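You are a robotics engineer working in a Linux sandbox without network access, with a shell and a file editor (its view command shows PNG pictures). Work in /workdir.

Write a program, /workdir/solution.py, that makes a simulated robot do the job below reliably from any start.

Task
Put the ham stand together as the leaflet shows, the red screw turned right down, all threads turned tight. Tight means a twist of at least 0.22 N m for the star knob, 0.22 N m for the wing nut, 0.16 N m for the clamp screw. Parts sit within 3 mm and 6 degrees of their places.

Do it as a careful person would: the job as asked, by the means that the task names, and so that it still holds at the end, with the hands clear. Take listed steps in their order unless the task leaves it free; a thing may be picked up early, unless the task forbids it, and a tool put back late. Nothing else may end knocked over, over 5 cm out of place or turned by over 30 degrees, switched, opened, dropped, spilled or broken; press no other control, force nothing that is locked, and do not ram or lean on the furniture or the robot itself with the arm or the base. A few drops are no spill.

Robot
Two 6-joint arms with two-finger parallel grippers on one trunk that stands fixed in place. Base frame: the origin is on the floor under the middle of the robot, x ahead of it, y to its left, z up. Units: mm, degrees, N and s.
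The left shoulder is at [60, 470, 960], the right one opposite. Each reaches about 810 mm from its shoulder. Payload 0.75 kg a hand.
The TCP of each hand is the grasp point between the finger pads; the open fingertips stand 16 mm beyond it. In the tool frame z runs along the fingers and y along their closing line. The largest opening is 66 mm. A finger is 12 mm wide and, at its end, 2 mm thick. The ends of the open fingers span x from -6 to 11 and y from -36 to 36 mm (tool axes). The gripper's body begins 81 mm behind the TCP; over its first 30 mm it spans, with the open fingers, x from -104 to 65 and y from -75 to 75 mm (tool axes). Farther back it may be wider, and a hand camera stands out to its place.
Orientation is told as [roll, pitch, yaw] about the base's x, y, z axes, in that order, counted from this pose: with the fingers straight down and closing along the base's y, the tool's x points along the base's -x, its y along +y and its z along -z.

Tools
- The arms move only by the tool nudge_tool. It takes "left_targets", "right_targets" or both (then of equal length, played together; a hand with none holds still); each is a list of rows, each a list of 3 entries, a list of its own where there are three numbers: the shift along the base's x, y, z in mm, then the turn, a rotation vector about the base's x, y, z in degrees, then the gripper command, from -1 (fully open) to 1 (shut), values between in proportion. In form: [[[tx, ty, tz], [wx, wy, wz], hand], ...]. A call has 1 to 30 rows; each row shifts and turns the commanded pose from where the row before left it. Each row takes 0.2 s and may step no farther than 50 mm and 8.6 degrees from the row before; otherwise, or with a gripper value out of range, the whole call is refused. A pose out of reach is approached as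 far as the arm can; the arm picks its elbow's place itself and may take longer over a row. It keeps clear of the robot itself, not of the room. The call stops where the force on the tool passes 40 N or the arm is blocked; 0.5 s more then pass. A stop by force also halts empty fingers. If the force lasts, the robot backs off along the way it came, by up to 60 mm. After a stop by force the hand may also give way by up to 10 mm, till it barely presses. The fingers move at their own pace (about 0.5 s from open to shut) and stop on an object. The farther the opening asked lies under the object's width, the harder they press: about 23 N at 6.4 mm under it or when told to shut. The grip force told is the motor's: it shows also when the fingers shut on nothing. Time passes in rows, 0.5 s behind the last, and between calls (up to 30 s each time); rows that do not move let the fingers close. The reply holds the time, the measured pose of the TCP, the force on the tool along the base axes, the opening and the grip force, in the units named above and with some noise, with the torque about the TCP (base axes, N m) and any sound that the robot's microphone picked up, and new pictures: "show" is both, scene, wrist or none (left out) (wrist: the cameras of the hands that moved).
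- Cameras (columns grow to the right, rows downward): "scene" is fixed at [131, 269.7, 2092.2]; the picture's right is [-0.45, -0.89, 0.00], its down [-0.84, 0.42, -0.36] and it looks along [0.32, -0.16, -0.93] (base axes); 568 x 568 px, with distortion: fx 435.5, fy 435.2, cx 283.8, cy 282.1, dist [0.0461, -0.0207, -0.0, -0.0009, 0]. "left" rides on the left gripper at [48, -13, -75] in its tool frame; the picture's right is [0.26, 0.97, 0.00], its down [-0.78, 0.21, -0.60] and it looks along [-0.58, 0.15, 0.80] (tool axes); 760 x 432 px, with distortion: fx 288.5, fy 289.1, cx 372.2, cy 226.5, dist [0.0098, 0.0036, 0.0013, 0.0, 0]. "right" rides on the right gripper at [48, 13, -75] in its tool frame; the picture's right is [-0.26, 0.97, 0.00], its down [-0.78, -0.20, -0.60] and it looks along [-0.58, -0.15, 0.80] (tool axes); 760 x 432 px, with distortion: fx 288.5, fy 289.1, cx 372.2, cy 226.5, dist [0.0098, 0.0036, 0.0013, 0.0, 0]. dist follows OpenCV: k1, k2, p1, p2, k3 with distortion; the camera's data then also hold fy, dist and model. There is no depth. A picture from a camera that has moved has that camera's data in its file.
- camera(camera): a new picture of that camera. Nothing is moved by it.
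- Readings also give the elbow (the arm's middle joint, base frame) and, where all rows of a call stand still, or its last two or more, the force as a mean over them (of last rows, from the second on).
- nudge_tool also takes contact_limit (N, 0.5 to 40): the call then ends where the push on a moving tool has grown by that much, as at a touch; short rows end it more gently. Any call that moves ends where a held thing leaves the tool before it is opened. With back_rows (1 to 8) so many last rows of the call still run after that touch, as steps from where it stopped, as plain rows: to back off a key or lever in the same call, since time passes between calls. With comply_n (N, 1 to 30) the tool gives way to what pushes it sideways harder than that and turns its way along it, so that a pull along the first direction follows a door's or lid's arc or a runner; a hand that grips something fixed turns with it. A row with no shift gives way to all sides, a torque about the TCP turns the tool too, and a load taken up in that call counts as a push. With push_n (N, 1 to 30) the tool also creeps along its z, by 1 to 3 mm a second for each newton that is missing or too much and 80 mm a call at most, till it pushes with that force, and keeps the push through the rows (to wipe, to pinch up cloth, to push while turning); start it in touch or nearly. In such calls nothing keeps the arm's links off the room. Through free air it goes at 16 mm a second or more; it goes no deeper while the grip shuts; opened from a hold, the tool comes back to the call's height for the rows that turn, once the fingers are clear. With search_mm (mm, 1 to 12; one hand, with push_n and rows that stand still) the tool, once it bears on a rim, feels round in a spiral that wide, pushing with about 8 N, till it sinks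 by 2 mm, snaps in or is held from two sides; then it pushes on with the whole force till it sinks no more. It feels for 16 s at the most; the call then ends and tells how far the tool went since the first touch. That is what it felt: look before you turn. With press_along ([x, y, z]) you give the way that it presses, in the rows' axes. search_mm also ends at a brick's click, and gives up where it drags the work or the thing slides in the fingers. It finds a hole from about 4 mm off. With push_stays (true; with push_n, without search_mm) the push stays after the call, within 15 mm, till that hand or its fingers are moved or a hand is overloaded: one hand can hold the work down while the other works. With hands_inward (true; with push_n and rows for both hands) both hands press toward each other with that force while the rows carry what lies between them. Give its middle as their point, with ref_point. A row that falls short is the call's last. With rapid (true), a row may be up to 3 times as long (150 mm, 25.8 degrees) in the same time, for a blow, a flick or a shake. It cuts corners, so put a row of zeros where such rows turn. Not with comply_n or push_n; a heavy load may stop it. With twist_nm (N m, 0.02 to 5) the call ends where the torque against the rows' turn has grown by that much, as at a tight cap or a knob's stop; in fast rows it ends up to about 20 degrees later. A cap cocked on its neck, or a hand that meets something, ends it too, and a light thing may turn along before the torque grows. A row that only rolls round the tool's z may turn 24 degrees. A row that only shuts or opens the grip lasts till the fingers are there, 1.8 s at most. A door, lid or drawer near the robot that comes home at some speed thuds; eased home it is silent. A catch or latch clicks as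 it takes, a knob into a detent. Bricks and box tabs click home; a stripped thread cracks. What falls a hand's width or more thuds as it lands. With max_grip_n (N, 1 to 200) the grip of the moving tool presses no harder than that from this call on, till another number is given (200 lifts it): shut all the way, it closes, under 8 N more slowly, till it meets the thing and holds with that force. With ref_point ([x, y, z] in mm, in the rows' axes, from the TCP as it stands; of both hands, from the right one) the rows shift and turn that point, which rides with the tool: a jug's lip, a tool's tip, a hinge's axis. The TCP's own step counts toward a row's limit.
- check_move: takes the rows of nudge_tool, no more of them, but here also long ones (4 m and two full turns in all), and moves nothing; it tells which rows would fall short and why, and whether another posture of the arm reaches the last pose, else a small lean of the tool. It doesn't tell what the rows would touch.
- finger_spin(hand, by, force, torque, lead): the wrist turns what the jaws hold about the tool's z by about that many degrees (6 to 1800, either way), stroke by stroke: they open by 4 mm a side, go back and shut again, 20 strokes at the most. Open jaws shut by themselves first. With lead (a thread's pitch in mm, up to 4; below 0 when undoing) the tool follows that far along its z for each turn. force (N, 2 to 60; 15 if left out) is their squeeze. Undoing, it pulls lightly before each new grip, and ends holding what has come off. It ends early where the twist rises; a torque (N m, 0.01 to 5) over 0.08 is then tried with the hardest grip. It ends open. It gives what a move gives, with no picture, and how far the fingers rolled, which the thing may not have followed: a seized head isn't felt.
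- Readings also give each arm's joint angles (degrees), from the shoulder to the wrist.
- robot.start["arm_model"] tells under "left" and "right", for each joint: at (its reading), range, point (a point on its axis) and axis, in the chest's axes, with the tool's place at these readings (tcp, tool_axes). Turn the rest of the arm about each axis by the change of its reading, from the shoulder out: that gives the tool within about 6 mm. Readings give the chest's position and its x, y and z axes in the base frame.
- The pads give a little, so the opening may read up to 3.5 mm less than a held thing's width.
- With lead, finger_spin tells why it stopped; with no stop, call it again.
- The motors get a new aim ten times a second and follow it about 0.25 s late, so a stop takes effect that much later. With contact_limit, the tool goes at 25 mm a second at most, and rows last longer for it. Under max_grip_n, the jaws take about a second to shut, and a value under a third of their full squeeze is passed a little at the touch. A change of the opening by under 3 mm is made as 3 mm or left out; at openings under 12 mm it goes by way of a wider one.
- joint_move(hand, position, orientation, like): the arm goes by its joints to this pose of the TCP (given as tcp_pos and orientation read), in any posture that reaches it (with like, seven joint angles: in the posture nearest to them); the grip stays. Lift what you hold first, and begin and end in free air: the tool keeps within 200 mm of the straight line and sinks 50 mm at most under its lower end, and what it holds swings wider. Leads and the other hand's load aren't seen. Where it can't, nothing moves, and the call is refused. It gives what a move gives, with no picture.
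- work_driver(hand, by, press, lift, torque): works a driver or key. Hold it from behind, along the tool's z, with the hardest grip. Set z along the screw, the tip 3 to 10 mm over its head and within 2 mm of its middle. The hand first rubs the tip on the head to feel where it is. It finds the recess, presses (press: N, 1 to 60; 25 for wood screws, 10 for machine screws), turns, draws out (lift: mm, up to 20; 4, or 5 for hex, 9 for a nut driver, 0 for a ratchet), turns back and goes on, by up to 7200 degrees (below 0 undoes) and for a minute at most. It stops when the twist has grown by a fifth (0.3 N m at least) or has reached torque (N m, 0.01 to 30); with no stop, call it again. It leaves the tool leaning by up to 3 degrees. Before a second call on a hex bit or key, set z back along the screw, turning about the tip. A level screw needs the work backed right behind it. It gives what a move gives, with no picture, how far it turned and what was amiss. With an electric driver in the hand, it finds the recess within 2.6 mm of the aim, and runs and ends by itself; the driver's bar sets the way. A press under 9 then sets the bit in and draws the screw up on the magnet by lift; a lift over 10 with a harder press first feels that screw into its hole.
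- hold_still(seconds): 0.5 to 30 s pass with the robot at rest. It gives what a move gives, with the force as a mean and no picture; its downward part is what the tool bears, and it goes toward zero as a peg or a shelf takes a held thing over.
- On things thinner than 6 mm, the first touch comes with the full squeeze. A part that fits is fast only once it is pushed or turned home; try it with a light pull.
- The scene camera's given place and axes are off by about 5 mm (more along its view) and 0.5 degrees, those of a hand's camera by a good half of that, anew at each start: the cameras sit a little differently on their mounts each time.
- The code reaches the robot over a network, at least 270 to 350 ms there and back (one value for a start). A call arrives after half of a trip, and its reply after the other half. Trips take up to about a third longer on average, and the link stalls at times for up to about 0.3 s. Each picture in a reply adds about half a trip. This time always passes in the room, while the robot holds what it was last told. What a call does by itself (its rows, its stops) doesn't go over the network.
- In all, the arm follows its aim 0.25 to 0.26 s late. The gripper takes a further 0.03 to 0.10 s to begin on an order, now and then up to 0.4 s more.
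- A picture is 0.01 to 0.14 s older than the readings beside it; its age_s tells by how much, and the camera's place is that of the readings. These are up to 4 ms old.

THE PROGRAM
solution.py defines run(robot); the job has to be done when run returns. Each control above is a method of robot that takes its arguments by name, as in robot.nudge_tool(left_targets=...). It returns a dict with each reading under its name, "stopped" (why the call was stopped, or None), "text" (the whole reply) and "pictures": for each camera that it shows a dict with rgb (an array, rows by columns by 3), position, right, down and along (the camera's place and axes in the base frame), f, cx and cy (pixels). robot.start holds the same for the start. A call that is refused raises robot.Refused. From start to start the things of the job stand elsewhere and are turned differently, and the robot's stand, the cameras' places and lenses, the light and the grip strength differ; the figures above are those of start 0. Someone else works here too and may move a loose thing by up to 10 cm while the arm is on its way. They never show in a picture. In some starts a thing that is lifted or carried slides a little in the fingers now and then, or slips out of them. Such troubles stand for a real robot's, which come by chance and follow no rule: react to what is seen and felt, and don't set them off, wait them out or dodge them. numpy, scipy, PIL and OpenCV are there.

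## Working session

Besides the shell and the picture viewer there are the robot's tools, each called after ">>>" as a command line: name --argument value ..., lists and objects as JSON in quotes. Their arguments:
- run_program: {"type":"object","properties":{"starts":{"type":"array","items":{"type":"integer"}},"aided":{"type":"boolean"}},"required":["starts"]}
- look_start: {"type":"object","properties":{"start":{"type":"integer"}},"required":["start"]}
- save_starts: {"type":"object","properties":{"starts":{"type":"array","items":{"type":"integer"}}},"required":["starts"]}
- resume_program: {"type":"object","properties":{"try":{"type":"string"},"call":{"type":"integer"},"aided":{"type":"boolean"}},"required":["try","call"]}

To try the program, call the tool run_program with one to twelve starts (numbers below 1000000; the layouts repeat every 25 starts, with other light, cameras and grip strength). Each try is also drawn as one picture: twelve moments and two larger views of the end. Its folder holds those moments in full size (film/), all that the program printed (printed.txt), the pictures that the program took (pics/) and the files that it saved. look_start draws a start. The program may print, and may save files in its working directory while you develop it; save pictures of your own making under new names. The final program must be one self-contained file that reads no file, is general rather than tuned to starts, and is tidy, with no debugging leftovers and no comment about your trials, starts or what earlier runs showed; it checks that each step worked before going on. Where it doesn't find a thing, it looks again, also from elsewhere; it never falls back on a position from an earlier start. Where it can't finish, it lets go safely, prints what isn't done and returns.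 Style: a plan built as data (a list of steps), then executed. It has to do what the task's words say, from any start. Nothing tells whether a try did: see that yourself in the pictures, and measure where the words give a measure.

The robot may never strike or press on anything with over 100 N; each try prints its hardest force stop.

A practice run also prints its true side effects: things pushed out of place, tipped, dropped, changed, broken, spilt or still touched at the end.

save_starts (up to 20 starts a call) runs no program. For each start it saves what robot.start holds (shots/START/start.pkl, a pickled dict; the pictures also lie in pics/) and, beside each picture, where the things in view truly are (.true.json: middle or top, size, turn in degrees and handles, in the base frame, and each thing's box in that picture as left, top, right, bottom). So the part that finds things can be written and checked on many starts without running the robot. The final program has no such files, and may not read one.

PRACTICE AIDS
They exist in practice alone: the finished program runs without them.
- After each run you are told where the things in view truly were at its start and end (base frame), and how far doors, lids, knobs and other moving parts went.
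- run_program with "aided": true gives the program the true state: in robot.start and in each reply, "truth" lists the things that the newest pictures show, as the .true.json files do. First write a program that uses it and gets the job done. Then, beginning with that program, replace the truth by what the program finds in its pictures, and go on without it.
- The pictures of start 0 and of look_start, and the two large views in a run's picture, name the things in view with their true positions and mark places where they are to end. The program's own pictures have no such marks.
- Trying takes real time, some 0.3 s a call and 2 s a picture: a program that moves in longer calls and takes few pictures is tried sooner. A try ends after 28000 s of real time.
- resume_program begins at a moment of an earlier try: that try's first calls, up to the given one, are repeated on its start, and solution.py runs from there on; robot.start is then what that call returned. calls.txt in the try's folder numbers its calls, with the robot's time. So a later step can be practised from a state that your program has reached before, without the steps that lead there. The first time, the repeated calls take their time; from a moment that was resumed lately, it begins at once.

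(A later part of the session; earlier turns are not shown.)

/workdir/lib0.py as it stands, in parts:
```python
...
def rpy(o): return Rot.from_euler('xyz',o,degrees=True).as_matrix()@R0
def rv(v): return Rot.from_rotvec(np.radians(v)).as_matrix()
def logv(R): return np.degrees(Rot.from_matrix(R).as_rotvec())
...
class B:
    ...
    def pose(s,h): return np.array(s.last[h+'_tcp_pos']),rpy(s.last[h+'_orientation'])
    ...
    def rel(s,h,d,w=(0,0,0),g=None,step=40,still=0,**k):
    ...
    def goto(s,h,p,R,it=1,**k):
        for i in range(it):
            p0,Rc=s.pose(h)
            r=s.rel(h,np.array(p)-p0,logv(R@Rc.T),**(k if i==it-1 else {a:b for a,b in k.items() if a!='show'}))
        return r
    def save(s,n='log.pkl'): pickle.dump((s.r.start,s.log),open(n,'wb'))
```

View /workdir/view/a.png

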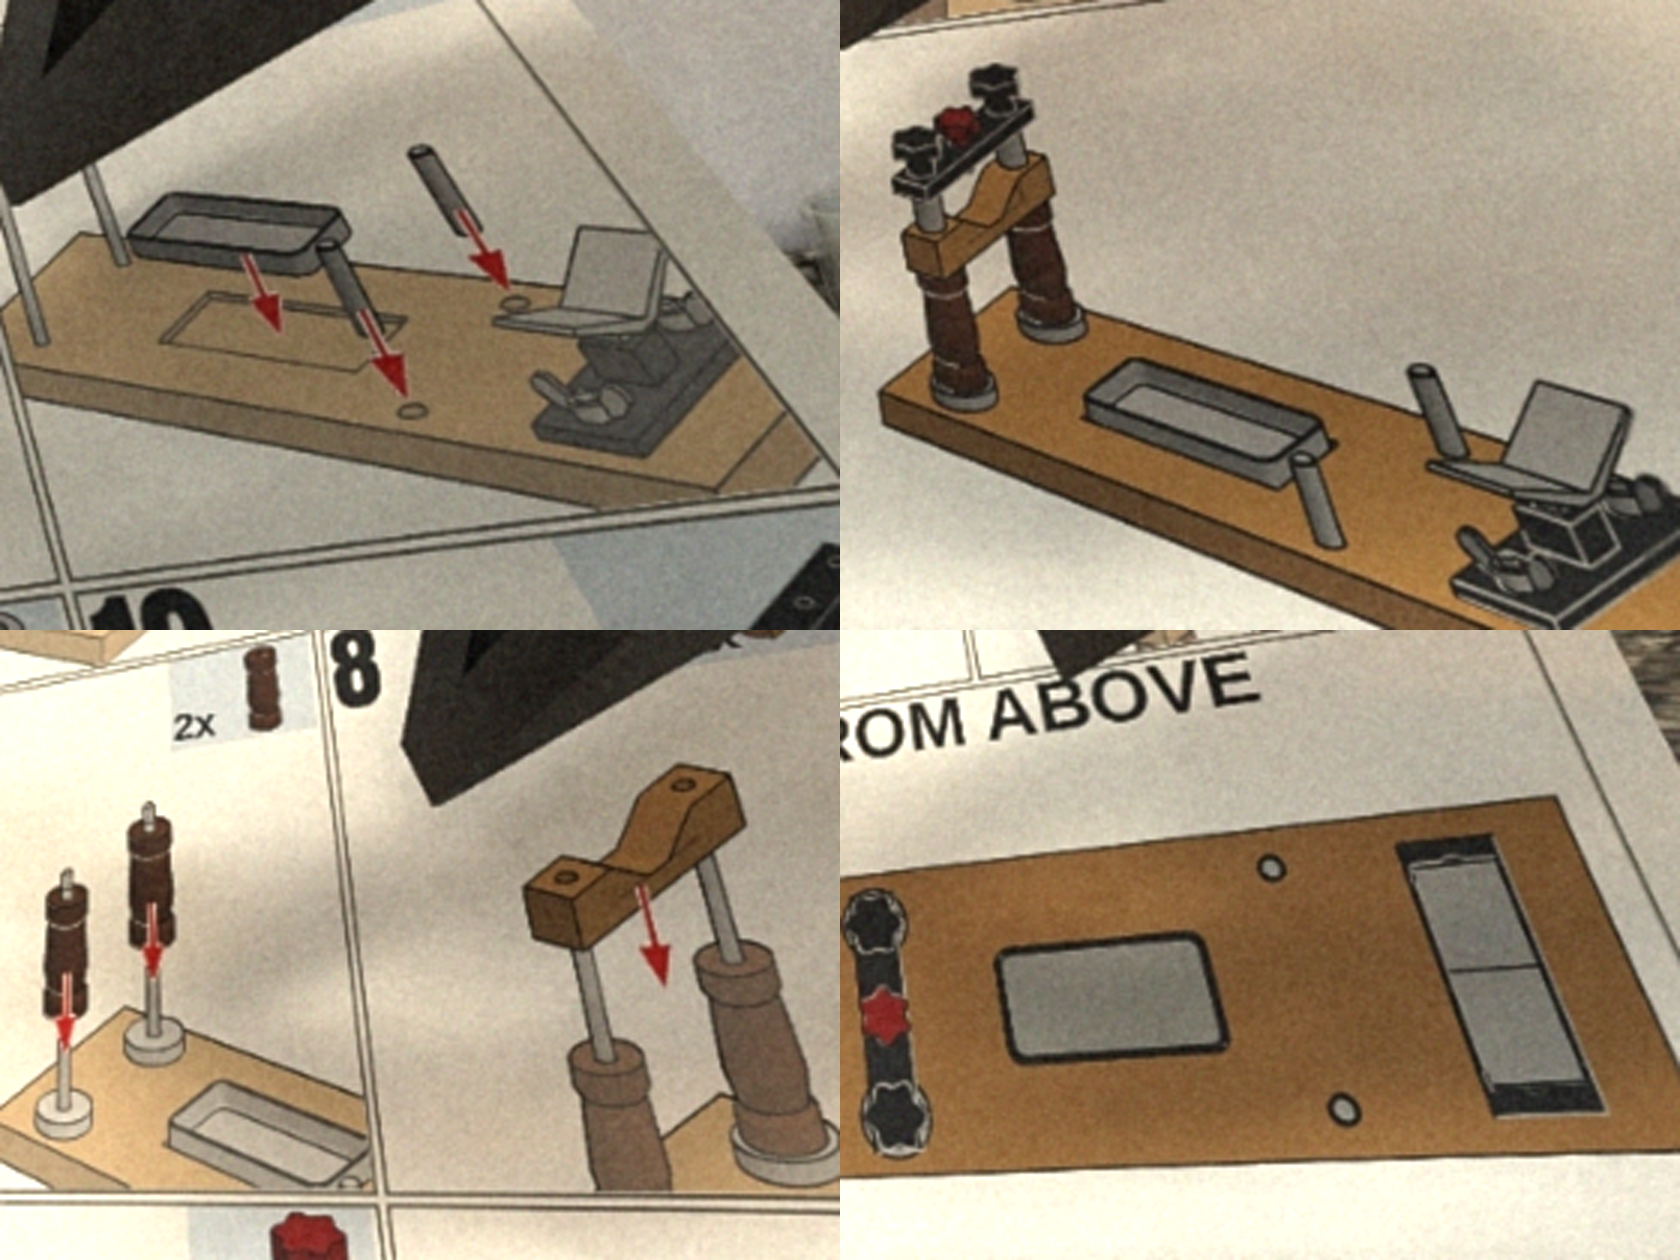

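```bash
cd /workdir; cat > /tmp/t.py <<'E'
import mujoco,time
print(mujoco.__version__)
m=mujoco.MjModel.from_xml_string('<mujoco><worldbody><light pos="0 0 2"/><geom size=".1"/></worldbody></mujoco>')
d=mujoco.MjData(m); r=mujoco.Renderer(m,432,640); mujoco.mj_forward(m,d); r.update_scene(d); r.render(); t=time.time(); r.render(); print('ok',time.time()-t)
E
for g in osmesa egl; do MUJOCO_GL=$g python3 /tmp/t.py 2>&1 | tail -1; done
cat > exp1.py <<'E'
def view(b,h,c,dist,daz,tilt0,roll=0,zmin=1005):
    c=np.array(c,float)
    for tilt in range(tilt0,80,3):
        R=tool(azim(h,c)+daz,tilt,roll)
        a=R@np.array([-0.42,0.11*SIDE[h],0.9]); cam=R@np.array([48,-13*SIDE[h],-75.])
        d=dist
        while (c-a*d-cam)[2]<zmin: d+=2
        p=c-a*d-cam
        if slack(h,p,R)>5: break
    b.goto(h,p,R,it=1,show='wrist')
def run(robot):
    b=B(robot)
    b.goto('left',[300,400,1150],rpy([0,0,0]))
    for c,zm in [((434,319,913),960),((526,305,922),975),((617,285,948),1015),((675,368,915),1015),((609,547,921),1010),((526,470,921),970),((497,578,905),970),((436,429,921),970)]:
        for daz,t,ro,dist in [(0,0,0,140),(-20,0,-45,140),(20,25,30,140)]:
            view(b,'left',c,dist,daz,t,ro,zm)
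        p,R=b.pose('left'); b.rel('left',[0,0,max(0,1030-p[2])])
    b.goto('left',[330,330,1100],rpy([0,0,0]))
    for p,R in [([380,250,1130],tool(-30,40)),([400,180,1150],tool(-20,60)),([380,180,1060],tool(-10,60)),([350,120,1000],tool(0,50))]:
        b.goto('left',p,R,show='wrist')
    b.goto('left',[330,330,1100],rpy([0,0,0]))
    for c,zm in [((453,-494,936),1000),((707,-523,909),1000),((647,-401,908),990),((560,-400,920),1000),((593,-300,946),1005),((521,-310,929),1000),((408,-355,908),950),((475,-140,935),990),((520,-50,930),980)]:
        for daz,t,ro,dist in [(0,0,0,140),(-20,0,-45,140),(20,25,30,140)]:
            view(b,'right',c,dist,daz,t,ro,zm)
        p,R=b.pose('right'); b.rel('right',[0,0,max(0,1020-p[2])])
    b.goto('right',[330,-330,1100],rpy([0,0,0]))
    b.save()
E
cat lib0.py exp1.py > solution.py
```

```text
AttributeError: 'NoneType' object has no attribute 'glGetError'
AttributeError: 'NoneType' object has no attribute 'eglQueryString'
```

>>> run_program --starts '[0]' --aided true

```text
start 0: the program ran to its end; ended at 200 s after 76 calls; force stops 0; side effects: none; picture: runs/006_start0/film.png
truly, at the start (base frame, mm): column foot ring middle [497.0, 578.0, 905.0], turned 91.0 degrees; turned column middle [617.0, 285.0, 948.0], turned 126.0 degrees; spacer sleeve middle [484.0, 469.0, 923.0], turned -99.0 degrees; steady pin middle [593.0, -270.0, 946.0], turned -90.0 degrees; column foot ring middle [434.0, 319.0, 913.0], turned -81.0 degrees; turned column middle [674.0, 504.0, 940.0], turned -53.0 degrees; spacer sleeve middle [675.0, 368.0, 915.0], turned 122.0 degrees; steady pin middle [593.0, -325.0, 946.0], turned -90.0 degrees; notched yoke middle [526.0, 305.0, 922.0], turned -90.0 degrees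; clamp bar middle [526.0, 470.0, 921.0], turned -90.0 degrees; cradle foot middle [521.0, -310.0, 929.0], turned -90.0 degrees; ham cradle middle [453.0, -494.0, 936.0], turned 56.0 degrees; drip dish middle [707.0, -523.0, 909.0], turned 92.0 degrees; star knob middle [609.0, 547.0, 921.0], turned 161.0 degrees; wing nut middle [408.0, -355.0, 908.0], turned 51.0 degrees; star knob middle [436.0, 429.0, 921.0], turned -96.0 degrees
truly, at the end (base frame, mm): column foot ring middle [497.0, 578.0, 905.0], turned 91.0 degrees; turned column middle [617.0, 285.0, 948.0], turned 126.0 degrees; spacer sleeve middle [484.0, 469.0, 923.0], turned -99.0 degrees; steady pin middle [593.0, -270.0, 946.0], turned -90.0 degrees; column foot ring middle [434.0, 319.0, 913.0], turned -81.0 degrees; turned column middle [674.0, 504.0, 940.0], turned -53.0 degrees; spacer sleeve middle [675.0, 368.0, 915.0], turned 122.0 degrees; steady pin middle [593.0, -325.0, 946.0], turned -90.0 degrees; notched yoke middle [526.0, 305.0, 922.0], turned -90.0 degrees; clamp bar middle [526.0, 470.0, 921.0], turned -90.0 degrees; cradle foot middle [521.0, -310.0, 929.0], turned -90.0 degrees; ham cradle middle [453.0, -494.0, 936.0], turned 56.0 degrees; drip dish middle [707.0, -523.0, 909.0], turned 92.0 degrees; star knob middle [609.0, 547.0, 921.0], turned 161.0 degrees; wing nut middle [408.0, -355.0, 908.0], turned 51.0 degrees; star knob middle [436.0, 429.0, 921.0], turned -96.0 degrees
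```

```bash
cd /workdir
cat > vw.py <<'E'
import cv2,numpy as np,pickle
def load(run):
    st,log=pickle.load(open(f'runs/{run}/log.pkl','rb')); out=[]
    for n,k,r in log:
        for c,p in (r.get('pictures') or {}).items(): out.append((c,p,r))
    return st,log,out
def mosaic(ims,cols,name='view/a.png',rgb=True):
    ims=list(ims)
    while len(ims)%cols: ims.append(np.zeros_like(ims[0]))
    m=np.vstack([np.hstack(ims[i:i+cols]) for i in range(0,len(ims),cols)])
    cv2.imwrite(name,m[...,::-1] if rgb else m)
E
python3 -c "
from vw import *
st,log,P=load('006_start0'); print(len(P))
mosaic([P[i][1]['rgb'][::-1,::-1] for i in [2,5,8,9,14,17,25,27]],2)
mosaic([P[i][1]['rgb'][::-1,::-1] for i in [30,31,36,39,42,45,48,51]],2,'view/b.png')
print(P[2][2]['truth'])
"
```

```text
55
[{'name': 'column foot ring', 'centre': [497.0, 578.0, 905.0], 'size': [38.0, 38.0, 10.0], 'yaw': 91.0, 'tilt': 0, 'foot_top_z': [900.0, 910.0]}, {'name': 'turned column', 'centre': [617.0, 285.0, 948.0], 'size': [29.0, 29.0, 80.0], 'yaw': 126.0, 'tilt': 0, 'foot_top_z': [908.0, 988.0]}, {'name': 'spacer sleeve', 'centre': [484.0, 469.0, 923.0], 'size': [18.0, 18.0, 30.0], 'yaw': -99.0, 'tilt': 0, 'foot_top_z': [908.0, 938.0]}, {'name': 'steady pin', 'centre': [593.0, -270.0, 946.0], 'size': [12.0, 12.0, 60.0], 'yaw': -90.0, 'tilt': 0, 'foot_top_z': [916.0, 976.0]}, {'name': 'column foot ring', 'centre': [434.0, 319.0, 913.0], 'size': [38.0, 38.0, 10.0], 'yaw': -81.0, 'tilt': 0, 'foot_top_z': [908.0, 918.0]}, {'name': 'turned column', 'centre': [674.0, 504.0, 940.0], 'size': [29.0, 29.0, 80.0], 'yaw': -53.0, 'tilt': 0, 'foot_top_z': [900.0, 980.0]}, {'name': 'spacer sleeve', 'centre': [675.0, 368.0, 915.0], 'size': [18.0, 18.0, 30.0], 'yaw': 122.0, 'tilt': 0, 'foot_top_z': [900.0, 930.0]}, {'name':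 'steady pin', 'centre': [593.0, -325.0, 946.0], 'size': [12.0, 12.0, 60.0], 'yaw': -90.0, 'tilt': 0, 'foot_top_z': [916.0, 976.0]}, {'name': 'notched yoke', 'centre': [526.0, 305.0, 922.0], 'size': [128.0, 26.0, 28.0], 'yaw': -90.0, 'tilt': 0, 'foot_top_z': [908.0, 936.0]}, {'name': 'clamp bar', 'centre': [526.0, 470.0, 921.0], 'size': [128.0, 26.0, 12.0], 'yaw': -90.0, 'tilt': 0, 'foot_top_z': [915.0, 927.0]}, {'name': 'cradle foot', 'centre': [521.0, -310.0, 929.0], 'size': [120.0, 44.0, 28.0], 'yaw': -90.0, 'tilt': 0, 'foot_top_z': [915.0, 943.0]}, {'name': 'ham cradle', 'centre': [453.0, -494.0, 936.0], 'size': [100.0, 38.0, 56.0], 'yaw': 56.0, 'tilt': 0, 'foot_top_z': [908.0, 963.0]}, {'name': 'drip dish', 'centre': [707.0, -523.0, 909.0], 'size': [110.0, 56.0, 18.0], 'yaw': 92.0, 'tilt': 0, 'foot_top_z': [900.0, 918.0]}, {'name': 'star knob', 'centre': [609.0, 547.0, 921.0], 'size': [34.0, 29.0, 27.0], 'yaw': 161.0, 'tilt': 0, 'foot_top_z': [908.0, 935.0]}, {'name': 'wing nut', 'centre': [408.0, -355.0, 908.0], 'size': [40.0, 16.0, 20.0], 'yaw': 51.0, 'tilt': 89, 'foot_top_z': [894.0, 922.0]}, {'name': 'star knob', 'centre': [436.0, 429.0, 921.0], 'size': [34.0, 29.0, 27.0], 'yaw': -96.0, 'tilt': 0, 'foot_top_z': [908.0, 935.0]}]
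```

View /workdir/view/a.png

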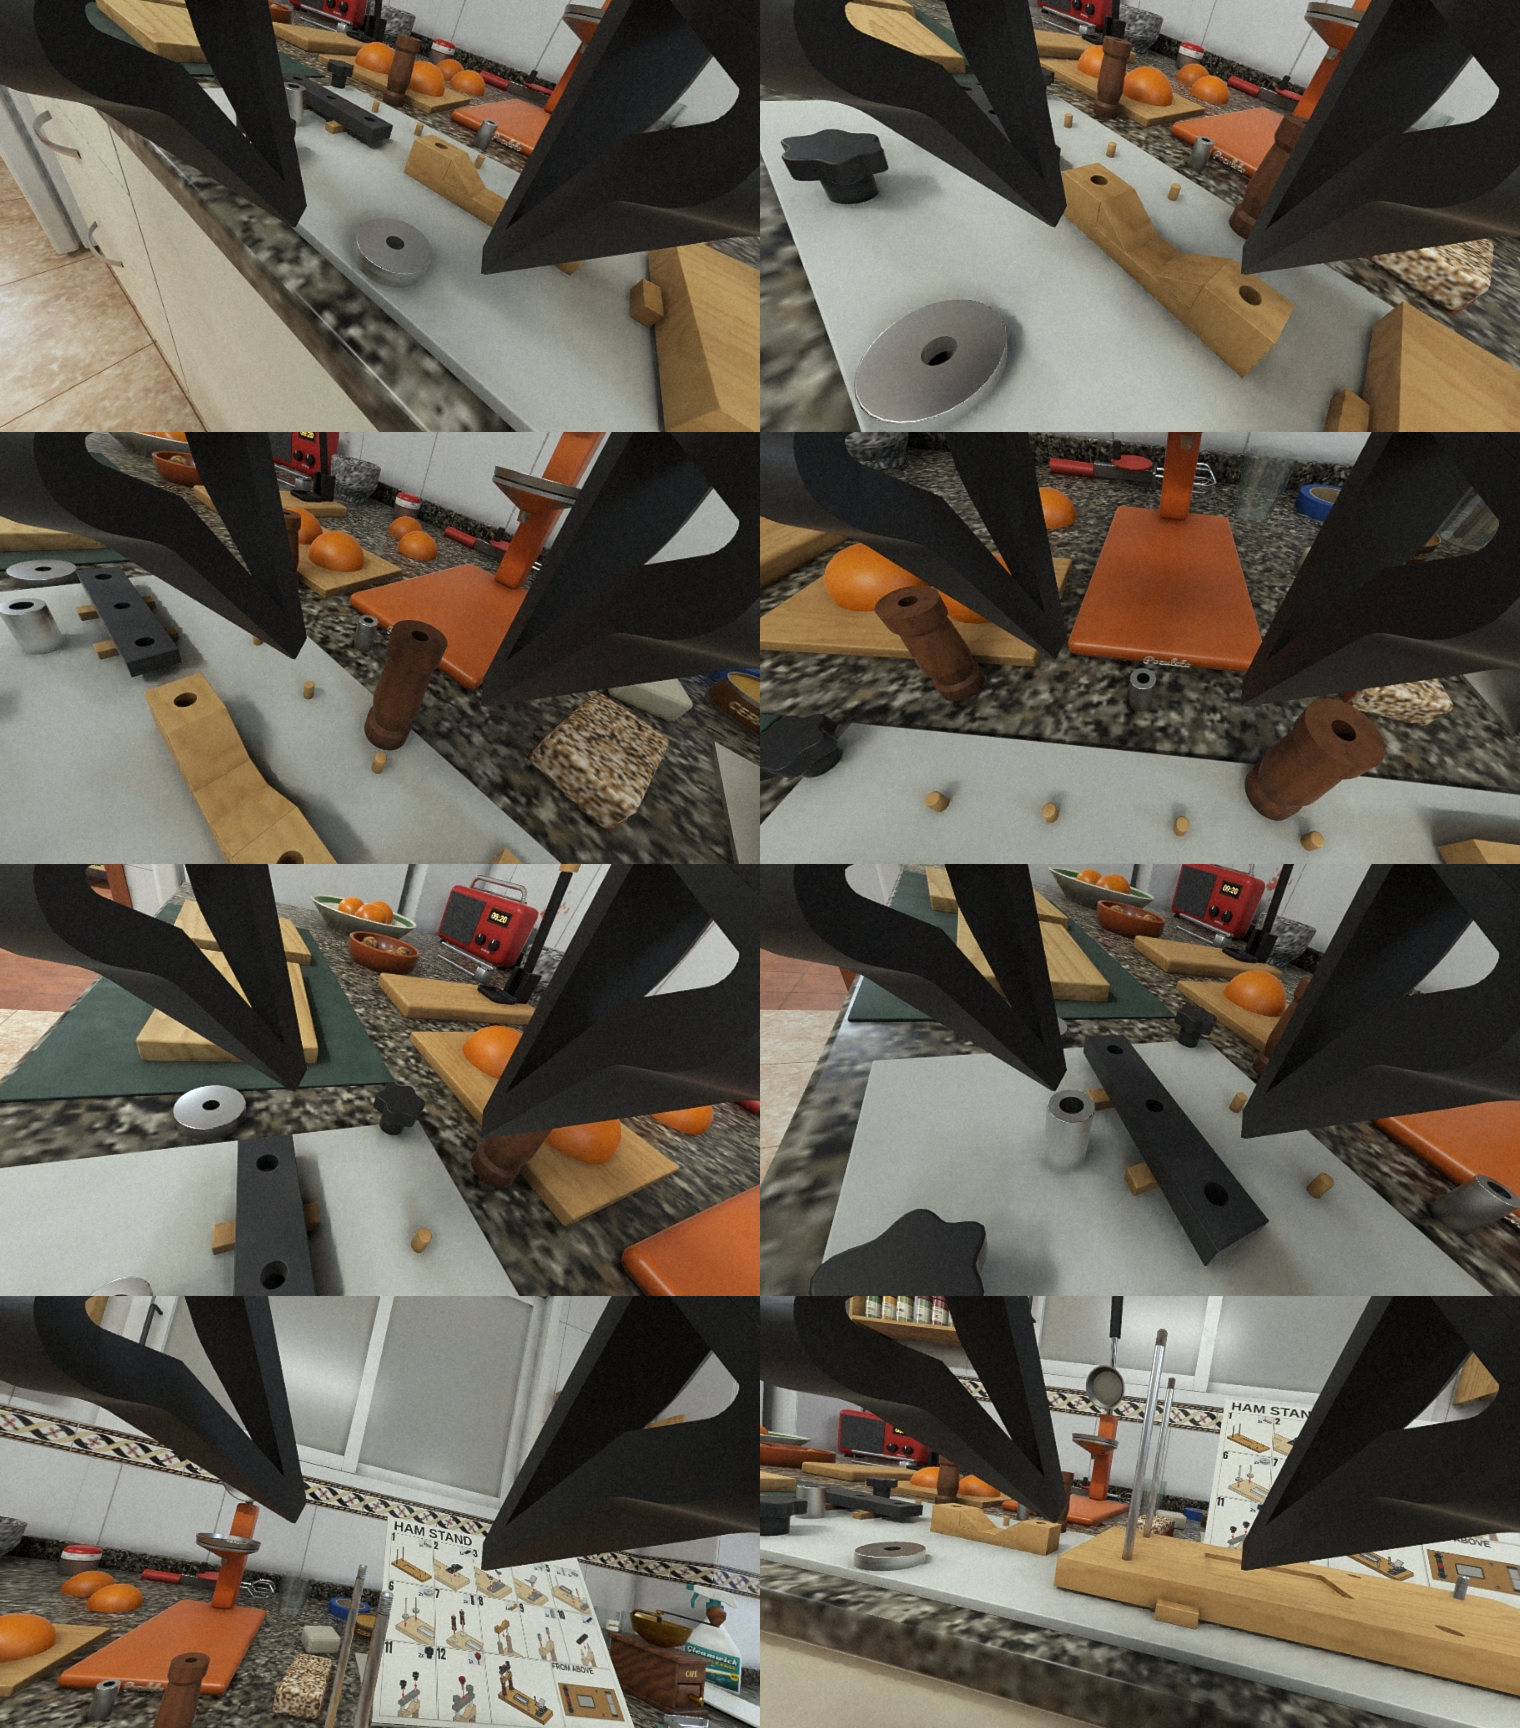

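View /workdir/view/b.png

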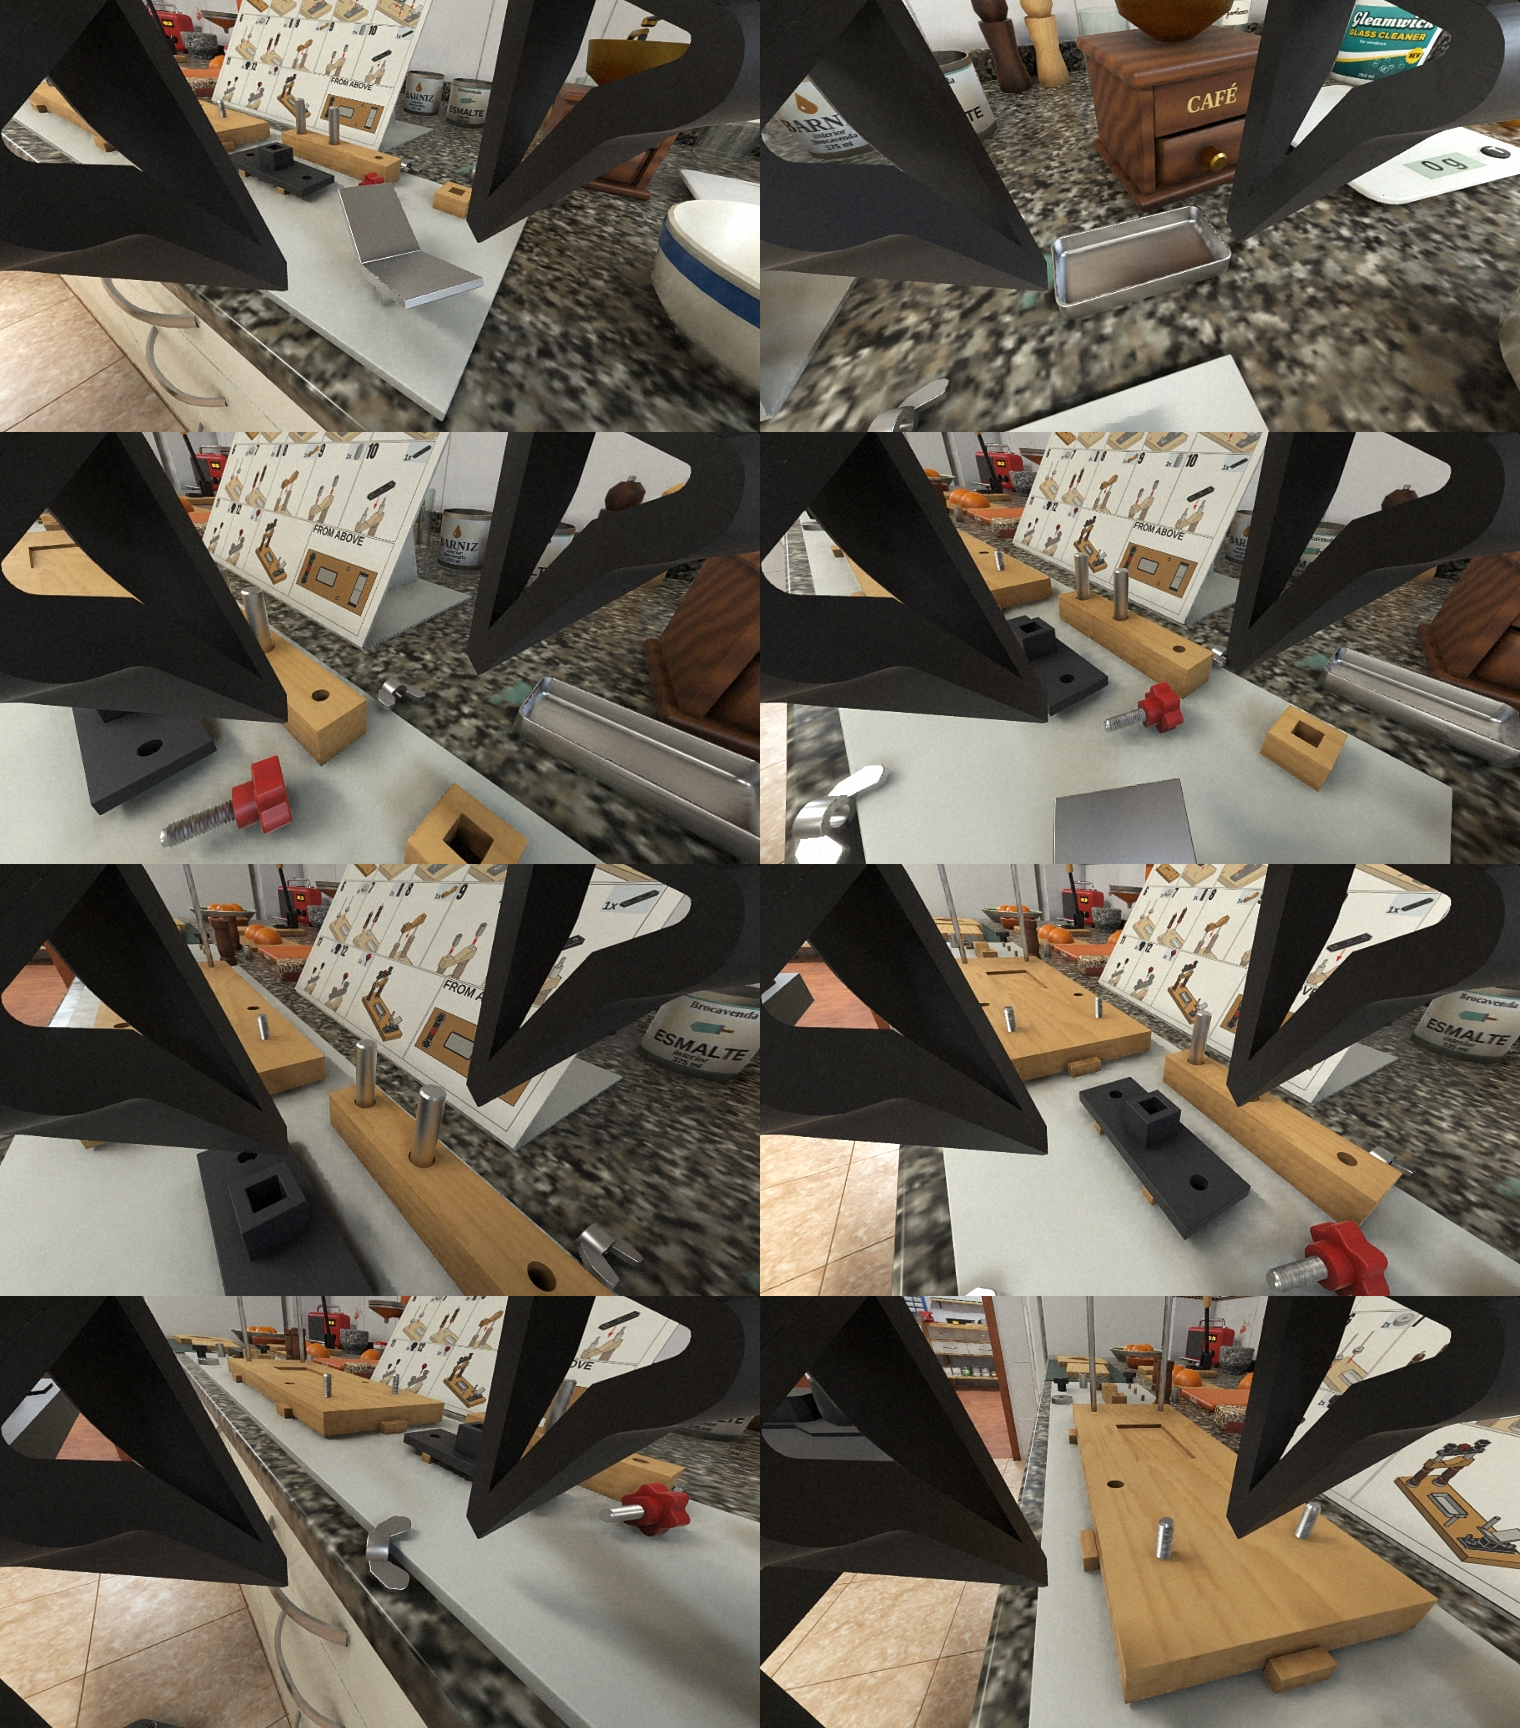

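```bash
cd /workdir
cat > ba.py <<'E'
from lib0 import *
from vw import *
import sys, scipy.sparse as sp, scipy.sparse.linalg as sl
def KD(p): return np.array([[p['f'],0,p['cx']],[0,p['fy'],p['cy']],[0,0,1.]]),np.array(p['dist'],float)
def camR(p):
    U,_,V=np.linalg.svd(np.c_[p['right'],p['down'],p['along']]); return U@V
def fmask(P):
    M={}
    for c in ('left','right'):
        st=[cv2.cvtColor(p['rgb'],cv2.COLOR_RGB2GRAY) for cc,p,r in P if cc==c]
        if st: M[c]=cv2.erode((np.percentile(st,75,axis=0)>62).astype(np.uint8),np.ones((9,9),np.uint8))
    return M
def feats(P,M):
    s=cv2.SIFT_create(4000,contrastThreshold=0.02); F=[]
    for c,p,r in P:
        g=cv2.cvtColor(p['rgb'],cv2.COLOR_RGB2GRAY)
        k,d=s.detectAndCompute(g,M[c]); d=np.sqrt(d/d.sum(1,keepdims=True))
        uv=np.array([a.pt for a in k])-0.25; K,D=KD(p)
        F.append((cv2.undistortPoints(uv.reshape(-1,1,2),K,D).reshape(-1,2),d))
    return F
def tracks(P,F):
    par={}
    def find(a):
        while par.setdefault(a,a)!=a: par[a]=par[par[a]]; a=par[a]
        return a
    for i in range(len(P)):
        for j in range(i):
            S=F[i][1]@F[j][1].T; a=S.argmax(1); best=S[np.arange(len(S)),a]; back=S.argmax(0); S[np.arange(len(S)),a]=0
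            ok=(np.sqrt(np.maximum(2-2*best,0))<0.8*np.sqrt(2-2*S.max(1)))&(back[a]==np.arange(len(a)))
            ii=np.nonzero(ok)[0]; jj=a[ii]
            if len(ii)<20: continue
            E,m=cv2.findEssentialMat(F[i][0][ii],F[j][0][jj],np.eye(3),cv2.RANSAC,0.999,1/288)
            if E is None or m.sum()<18: continue
            for x,y in zip(ii[m[:,0]>0],jj[m[:,0]>0]): par[find((i,x))]=find((j,y))
    T={}
    for a in list(par): T.setdefault(find(a),[]).append(a)
    return [t for t in T.values() if len({a[0] for a in t})==len(t) and len(t)>=3]
def tri(C,R,ci,xy,pi,n):
    d=np.einsum('nij,nj->ni',R[ci],np.c_[xy,np.ones(len(xy))]); d/=np.linalg.norm(d,axis=1)[:,None]
    A=np.eye(3)-d[:,:,None]*d[:,None]; H=np.zeros((n,3,3)); b=np.zeros((n,3))
    np.add.at(H,pi,A); np.add.at(b,pi,np.einsum('nij,nj->ni',A,C[ci]))
    return np.linalg.solve(H+1e-9*np.eye(3),b[...,None])[...,0],np.linalg.eigvalsh(H)[:,0]
def skew(v):
    S=np.zeros(v.shape[:-1]+(3,3)); S[...,0,1]=-v[...,2];S[...,0,2]=v[...,1];S[...,1,0]=v[...,2];S[...,1,2]=-v[...,0];S[...,2,0]=-v[...,1];S[...,2,1]=v[...,0]; return S
def bundle(P,F,T):
    C0=np.array([p['position'] for c,p,r in P]); Q0=np.array([camR(p) for c,p,r in P]); C=C0.copy(); R=Q0.copy(); m=len(P)
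    ci=np.array([a[0] for t in T for a in t]); xy=np.array([F[a[0]][0][a[1]] for t in T for a in t]); pi=np.array([k for k,t in enumerate(T) for a in t]); n=len(T)
    for sc in [30,20,12,8,5,3,2,1.5,1,1,.7,.7,.7,.7,.7,.7]:
        if sc>1 : X,ev=tri(C,R,ci,xy,pi,n)
        D=X[pi]-C[ci]; Y=np.einsum('nji,nj->ni',R[ci],D); z=Y[:,2]
        e=(Y[:,:2]/z[:,None]-xy)*288; bad=np.zeros(n,bool); bad[pi[z<30]]=True; bad|=ev<0.003
        w=(~bad[pi])/(1+(e**2).sum(1)/sc**2)**1.5/(0.5*sc)**2
        J=np.zeros((len(z),2,3)); J[:,0,0]=J[:,1,1]=1/z; J[:,:,2]=-Y[:,:2]/z[:,None]**2; J=288*J@R[ci].transpose(0,2,1)
        Jc=np.concatenate([-J,J@skew(D)],2)
        Hx=np.zeros((n,3,3)); np.add.at(Hx,pi,w[:,None,None]*J.transpose(0,2,1)@J); Hx+=1e-5*np.eye(3); gx=np.zeros((n,3)); np.add.at(gx,pi,w[:,None]*np.einsum('nij,ni->nj',J,e))
        Hc=np.zeros((m,6,6)); np.add.at(Hc,ci,w[:,None,None]*Jc.transpose(0,2,1)@Jc); gc=np.zeros((m,6)); np.add.at(gc,ci,w[:,None]*np.einsum('nij,ni->nj',Jc,e))
        pw=np.array([1/8**2]*3+[1/.06**2]*3); Hc+=np.diag(pw); gc+=pw*np.c_[C-C0,Rot.from_matrix(R@Q0.transpose(0,2,1)).as_rotvec()]
        Wb=w[:,None,None]*Jc.transpose(0,2,1)@J
        W=sp.coo_matrix((Wb.ravel(),(np.broadcast_to((ci*6)[:,None,None]+np.arange(6)[:,None],Wb.shape).ravel(),np.broadcast_to((pi*3)[:,None,None]+np.arange(3),Wb.shape).ravel())),shape=(6*m,3*n)).tocsr()
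        Hi=sp.block_diag(np.linalg.inv(Hx)).tocsr()
        S=sp.block_diag(Hc).toarray()-(W@Hi@W.T).toarray(); dc=-np.linalg.solve(S,gc.ravel()-W@Hi@gx.ravel())
        X=X-(Hi@(gx.ravel()+W.T@dc)).reshape(-1,3); dc=dc.reshape(-1,6); C+=dc[:,:3]; R=Rot.from_rotvec(dc[:,3:]).as_matrix()@R
    en=np.linalg.norm(e,axis=1); good=(en<1.5)&~bad[pi]
    print('tracks',n,'median',np.median(en),'inl',good.mean())
    ok=np.bincount(pi,good,n)>=3
    return C,R,X[ok],np.bincount(ci,good,m)
if __name__=='__main__':
    st,log,P=load(sys.argv[1]); M=fmask(P); F=feats(P,M); T=tracks(P,F); C,R,X,cnt=bundle(P,F,T)
    # level on the granite
    g=X[(abs(X[:,2]-900)<25)&(X[:,0]<900)&(X[:,0]>380)]; w=np.ones(len(g))
    for s in [10,5,3,2,1,1,.5,.5]:
        A=np.c_[g[:,:2]-[550,0],np.ones(len(g))]; c=np.linalg.lstsq(A*w[:,None],g[:,2]*w,rcond=None)[0]; w=1/(1+((A@c-g[:,2])/s)**2)
    print('plane',np.degrees(c[:2]),c[2],np.median(abs(A@c-g[:,2])))
    pickle.dump((C,R,X,cnt),open(f'runs/{sys.argv[1]}/ba.pkl','wb'))
    np.set_printoptions(suppress=True,linewidth=200)
    for i,(c,p,r) in enumerate(P):
        E=R[i]@camR(p).T; tcp=C[i]+E@(r[c+'_tcp_pos']-p['position']); Rt=rpy(r[c+'_orientation'])
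        print(i,c[0],int(cnt[i]),np.round(r[c+'_joint angles']).astype(int)[[0,1,3,4,5,6]],(tcp-r[c+'_tcp_pos']).round(1),logv(E).round(1),(Rt.T@logv(E)).round(1))
E
time python3 ba.py 006_start0
```

```text
tracks 2995 median 0.1878073524409693 inl 0.9566628794026943
plane [0.225763   0.18364032] 903.2139070582917 0.2839747635182448
0 l 136 [22  8 99  0 74  0] [-2.3  1.9  1. ] [-0.2  0.2 -1.2] [0.3 0.1 1.2]
1 l 63 [ 21  10  96   1  75 -67] [2.4 4.3 0.2] [ 0.  -0.1 -1.3] [-0.1  0.1  1.3]
2 l 95 [ 32  -5 118 -18  48  69] [ 0.3 -2.2 -1.7] [ 0.   0.2 -1.3] [0.3 0.4 1.2]
3 l 211 [19 25 70  2 86  0] [-2.3  1.   0.4] [-0.2  0.2 -1.5] [0.3 0.1 1.5]
4 l 117 [ 18  27  67   1  87 -67] [ 1.6  3.8 -0. ] [-0.  -0.1 -1.3] [-0.1  0.   1.4]
5 l 137 [ 28  10  98 -16  54  64] [-0.7 -2.3 -1. ] [ 0.   0.3 -1.4] [0.3 0.5 1.3]
6 l 334 [ 19  46  24   2 104   1] [-2.6  0.3 -0.2] [-0.1 -0.  -1.5] [ 0.3 -0.   1.5]
7 l 179 [ 14  44  32   5  97 -68] [0.9 3.  0.2] [ 0.2 -0.4 -1.3] [-0.2  0.   1.3]
8 l 243 [ 27  25  66 -14  71  60] [-1.2 -2.8 -1.3] [ 0.   0.3 -1.4] [0.3 0.4 1.3]
9 l 359 [ 10  45  26   2 100   1] [-2.7 -1.  -0.1] [-0.1 -0.  -1.6] [0.3 0.  1.6]
10 l 258 [  4  46  27   7  97 -70] [1.  2.  0.3] [ 0.3 -0.4 -1.4] [-0.2 -0.   1.4]
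11 l 266 [ 20  28  63 -14  70  63] [-0.6 -3.8 -0.8] [-0.   0.3 -1.5] [0.4 0.5 1.4]
12 l 240 [ -8  38  41   2 102   1] [-1.7 -4.4  1.4] [-0.2 -0.2 -1.3] [ 0.2 -0.1  1.3]
13 l 257 [-11  44  31   1 106 -68] [0.3 0.9 1.3] [ 0.1 -0.2 -1.4] [-0.2  0.   1.4]
14 l 215 [  3  15  83 -15  63  65] [ 1.5 -5.8 -0.9] [-0.1  0.2 -1.5] [0.5 0.4 1.4]
15 l 175 [ 0 19 78  2 83  0] [-1.4 -2.3  0.7] [-0.2 -0.  -1.2] [0.2 0.  1.2]
16 l 116 [ -2  22  77   1  82 -67] [1.2 2.  1.3] [ 0.  -0.  -1.2] [-0.   0.   1.2]
17 l 103 [  8   6 104 -16  52  66] [ 1.3 -4.6 -0.9] [-0.   0.2 -1.4] [0.3 0.4 1.3]
18 l 161 [-14  15  86   2  80   0] [-0.3 -4.3  1.3] [-0.2 -0.1 -1.2] [ 0.2 -0.   1.2]
19 l 131 [-16  18  83   1  80 -68] [0.9 0.8 1.5] [ 0.1 -0.2 -1.2] [-0.1 -0.   1.2]
20 l 94 [ -3   1 110 -18  51  70] [ 3.2 -5.6 -0.8] [-0.1  0.2 -1.3] [0.4 0.4 1.2]
21 l 209 [  6   3 101   2  76   0] [-1.2 -0.8  0.2] [-0.2 -0.  -1.3] [ 0.2 -0.   1.3]
22 l 55 [  5   5 101   1  75 -67] [1.8 3.1 0.7] [ 0.2 -0.1 -1.2] [-0.2  0.1  1.2]
23 l 105 [ 16 -10 122 -17  50  69] [ 1.3 -3.9 -1.3] [-0.   0.2 -1.3] [0.3 0.4 1.2]
24 l 190 [ 37 -18 104  -5  55   8] [ 0.4  2.5 -4. ] [ 0.5 -0.1 -1.2] [0.3 0.2 1.3]
25 l 269 [ 53 -13 106 -46  41  55] [ 1.   1.8 -5.2] [ 0.8  0.3 -0.9] [0.5 0.6 1.1]
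26 l 201 [ 60  -8 118 -68  45  91] [ 1.5  1.7 -3.9] [ 0.9  0.3 -0.7] [0.2 0.5 1.1]
27 l 35 [ 69   8 107 -56  59  96] [ 1.   1.9 -5.2] [ 0.8  0.4 -0.8] [0.1 0.4 1.1]
28 r 354 [-3  4 97  0 80  0] [-1.9  3.7 -0.7] [1.1 0.5 2.2] [-1.   0.5 -2.3]
29 r 164 [ 0  7 92 -1 81 68] [-3.4  4.4 -0.7] [1.  0.6 2.3] [ 0.2  1.1 -2.3]
30 r 195 [-15 -14 120  16  55 -69] [ 1.3  4.9 -0.7] [ 0.1 -0.1  1.9] [-0.7 -0.5 -1.7]
31 r 426 [-4 42 39 -2 85  1] [-3.9  1.9 -0.3] [0.3 0.5 2.5] [-0.8  0.5 -2.4]
32 r 323 [  4  46  32 -11  85  73] [-4.1  2.  -1.1] [0.1 1.  2.2] [ 0.3  0.9 -2.3]
33 r 156 [-13  30  61  14  70 -61] [-1.1  3.2 -0.2] [ 0.2 -0.2  2. ] [-0.8 -0.6 -1.8]
34 r 645 [  8  47  28  -1 102   0] [-2.4  0.7  0.3] [0.7 0.7 2.6] [-0.9  0.5 -2.6]
35 r 412 [11 47 31 -5 96 69] [-3.6  1.4 -0. ] [0.4 0.8 2.5] [ 0.2  1.  -2.5]
36 r 358 [ -2  20  78  16  64 -64] [0.  2.9 0.7] [ 0.1 -0.2  2.2] [-0.7 -0.5 -2. ]
37 r 563 [ 9 25 64 -2 91  0] [-1.6  1.4  0. ] [0.8 0.7 2.4] [-1.   0.5 -2.4]
38 r 389 [11 31 56 -1 94 68] [-3.2  1.9  0.3] [0.8 0.8 2.4] [ 0.2  1.1 -2.5]
39 r 271 [ -2   4 100  16  58 -66] [ 0.3  3.5 -0.3] [ 0.1 -0.1  2. ] [-0.7 -0.5 -1.8]
40 r 272 [ 18  48  24  -2 109  -1] [-2.1 -0.4 -1.8] [0.5 1.2 2.6] [-0.8  0.9 -2.7]
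41 r 363 [ 20  48  24  -3 106  67] [-2.9  0.1 -0. ] [0.4 0.9 2.6] [ 0.3  1.  -2.6]
42 r 373 [ 10  18  80  14  63 -61] [0.2 2.2 0.9] [ 0.  -0.1  2.1] [-0.7 -0.4 -1.9]
43 r 301 [20 21 69 -2 89  1] [-0.5  0.8  0.5] [0.6 0.8 2.4] [-0.9  0.5 -2.4]
44 r 329 [22 26 64 -1 91 68] [-2.2  0.8  0.4] [0.6 0.9 2.3] [ 0.2  1.  -2.4]
45 r 277 [ 10   3 101  15  57 -66] [ 1.   2.6 -0. ] [ 0.1 -0.2  2. ] [-0.6 -0.5 -1.9]
46 r 117 [ 19   2 105  -2  73   1] [-0.   2.3  0.1] [0.6 0.7 2.2] [-0.8  0.4 -2.2]
47 r 89 [ 20   4 105   0  72  67] [-2.   2.4 -0. ] [0.5 0.8 2.1] [ 0.2  0.9 -2.1]
48 r 106 [  9 -11 128  18  44 -70] [1.7 3.7 0.3] [ 0.  -0.1  1.9] [-0.6 -0.4 -1.7]
49 r 43 [39 34 53 -1 93  0] [ 1.4 -1.7  0.2] [0.3 0.8 2.4] [-0.8  0.4 -2.4]
50 r 81 [40 39 44 -1 98 67] [ 0.3 -2.   1. ] [0.2 1.1 2.6] [ 0.2  1.  -2.6]
51 r 41 [ 31  14  89  14  58 -62] [2.8 0.9 0.7] [ 0.  -0.2  2. ] [-0.6 -0.3 -1.9]
52 r 57 [43 43 38 -2 84  0] [ 2.  -2.   0.7] [-0.4  0.5  2.3] [-0.6  0.5 -2.2]
53 r 108 [47 45 36 -9 84 70] [ 1.4 -3.1 -0.1] [-0.7  0.7  2.4] [ 0.3  0.9 -2.4]
54 r 21 [ 37  34  59  13  68 -58] [ 1.7 -0.1  1.5] [-0.1 -0.4  2.1] [-0.4 -0.3 -2. ]
real	1m45.052s
user	2m55.243s
sys	0m1.418s
```

```bash
cd /workdir; cat >> lib0.py <<'E'
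def ik(h,p,R,like=None):
    w=p-R[:,2]*199.8-[60,470*SIDE[h],960]; a=np.hypot(60,300); o=np.arctan2(60,300); d=np.linalg.norm(w)
    q0=np.arctan2(w[1],w[0]); e=np.arccos(np.clip((d*d-a*a-300**2)/(2*a*300),-1,1))
    q1=np.arctan2(np.hypot(w[0],w[1]),w[2])-np.arctan2(300*np.sin(e),a+300*np.cos(e))-o; q2=e+o
    W=(Rz(q0)@Ry(q1+q2)).T@R
    q=np.array([q0,q1,q2,np.arctan2(W[1,2],W[0,2]),np.arccos(np.clip(W[2,2],-1,1)),np.arctan2(W[2,1],-W[2,0])])
    if like is not None and like[4]<0: q[3]+=np.pi; q[4]*=-1; q[5]+=np.pi
    if like is not None: q=like+(q-like+np.pi)%(2*np.pi)-np.pi
    return q
def jac(h,q):
    p=np.array([60,470*SIDE[h],960.]); O=[p,p]; R=Rz(q[0]); A=[R[:,2],R[:,1],R[:,1]]; R=R@Ry(q[1]); p=p+R@[60,0,300]; O.append(p); R=R@Ry(q[2]); p=p+R@[0,0,300]
    O+=[p,p,p]; A.append(R[:,2]); R=R@Rz(q[3]); A.append(R[:,1]); R=R@Ry(q[4]); A.append(R[:,2]); t=p+R[:,2]*199.8
    return np.array(O),np.array(A),t
def grav(h,q):
    O,A,t=jac(h,q); ms=[(0.8,(O[1]+O[2])/2,2),(0.7,(O[2]+O[3])/2,3),(0.9,(O[3]+t)/2,6)]; tau=np.zeros(6)
    for m,c,n in ms:
        for j in range(n): tau[j]+=A[j]@np.cross(c-O[j],[0,0,-9.81*m])/1000
    return tau
E
cat > fitkin.py <<'E'
from ba import *
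from scipy.optimize import least_squares
np.set_printoptions(suppress=True,linewidth=200,precision=2)
run=sys.argv[1]; st,log,P=load(run); C,R,X,cnt=pickle.load(open(f'runs/{run}/ba.pkl','rb'))
D=[]; prev={h:q6(h,st[h+'_joint angles']) for h in SIDE}; i=0; dirs={h:np.zeros(6) for h in SIDE}
for n,k,r in log:
    for h in SIDE:
        q=ik(h,np.array(r[h+'_tcp_pos']),rpy(r[h+'_orientation']),q6(h,r[h+'_joint angles']))
        dirs[h]=np.clip(dirs[h]+(q-prev[h])/0.01,-1,1); prev[h]=q
    for c,p in (r.get('pictures') or {}).items():
        Rt=rpy(r[c+'_orientation']); 
        if cnt[i]>40: D.append((c,prev[c],dirs[c].copy(),Rt.T@(p['position']-r[c+'_tcp_pos']),Rt.T@camR(p),C[i],R[i],grav(c,prev[c])))
        i+=1
print(D[0][3],D[3][3],D[-1][3])
def res(x,use,raw=False):
    out=[]
    for c,q,d,mp,mR,Ci,Ri,g in D:
        a=x[7:].reshape(2,-1)[int(c=='right')]*use
        p,Rt=fk(c,q+np.radians(a[:6]+a[12:18]*g+a[18:24]*d+a[24:30]*np.tanh(g/0.05)))
        pc=p+Rt@(mp+a[6:9]); Rc=Rt@rv(a[9:12])@mR
        G=rv(x[3:6]); Cg=G@(Ci-[500,0,1000])*(1+x[6]/100)+[500,0,1000]+x[:3]
        out.append(np.r_[pc-Cg,logv(Rc@(G@Ri).T)*3])
    if raw: return np.array(out)
    return np.r_[np.ravel(out),x*0.03]
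for name,idx in [('off+mount',range(12)),('+grav',range(18)),('+backlash',range(24)),('+gsign',range(30))]:
    use=np.zeros(30); use[list(idx)]=1
    s=least_squares(res,np.zeros(67),args=(use,)); e=res(s.x,use,True)
    print(name,e.std(0)/[1,1,1,3,3,3],'gauge',s.x[:7]); print(s.x[7:].reshape(2,-1)[:,list(idx)])
E
python3 fitkin.py 006_start0
```

```text
[ 47.8  -13.21 -75.03] [ 47.94 -13.19 -75.02] [ 48.55  12.42 -74.63]
off+mount [0.32 0.34 0.4  0.07 0.09 0.1 ] gauge [-2.11 -2.37  0.44 -0.12 -0.02  0.16  0.67]
[[ 0.   -0.33  0.11 -0.32 -0.09 -1.34  5.1   1.94  1.08  0.02  0.33  2.56]
 [-0.49 -0.2  -0.03  0.83  0.83 -4.09  0.31 -0.73  0.1   0.04 -0.06  1.09]]
+grav [0.32 0.34 0.36 0.07 0.09 0.1 ] gauge [-2.12 -2.31  0.58 -0.14 -0.01  0.17  0.67]
[[ 0.01 -0.44 -0.24 -0.33 -0.07 -2.06  5.24  2.6   1.26  0.03  0.35  3.29  0.    0.01  0.09 -0.02  0.04 -0.  ]
 [-0.48 -0.17  0.84  0.79  0.79 -4.42  0.39 -0.41 -0.28  0.02  0.01  1.41  0.    0.   -0.24 -0.68  0.12  0.  ]]
+backlash [0.29 0.31 0.35 0.06 0.08 0.07] gauge [-2.39 -2.37  1.29 -0.16  0.04  0.16  0.64]
[[ 0.   -0.45 -0.31 -0.37  0.08 -0.77  5.18  1.57  1.09  0.03  0.35  2.07 -0.    0.02  0.08  0.44 -0.26 -0.   -0.03 -0.02 -0.05  0.02 -0.08 -0.14]
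 [-0.46 -0.32  1.34  0.75  1.02 -3.91  0.39 -0.55 -0.29  0.   -0.05  1.03 -0.    0.02 -0.41  0.09  0.14  0.   -0.01 -0.03 -0.02 -0.01  0.   -0.16]]
+gsign [0.29 0.29 0.35 0.06 0.07 0.07] gauge [-2.38 -2.4   1.4  -0.16  0.04  0.15  0.65]
[[ 0.   -0.23 -0.12 -0.38  0.09 -1.03  5.31  1.85  1.08  0.02  0.4   2.33  0.    0.02  0.06  0.63 -0.03 -0.   -0.02 -0.02 -0.04 -0.05 -0.1  -0.13  0.   -0.23 -0.12 -0.16 -0.1  -0.  ]
 [-0.47 -0.16  0.7   0.71  1.05 -4.1   0.33 -0.38 -0.31  0.   -0.06  1.23  0.    0.02 -0.43 -1.01  0.38  0.   -0.01 -0.03 -0.02  0.03  0.01 -0.17 -0.   -0.16  0.7   0.23 -0.06  0.  ]]
```

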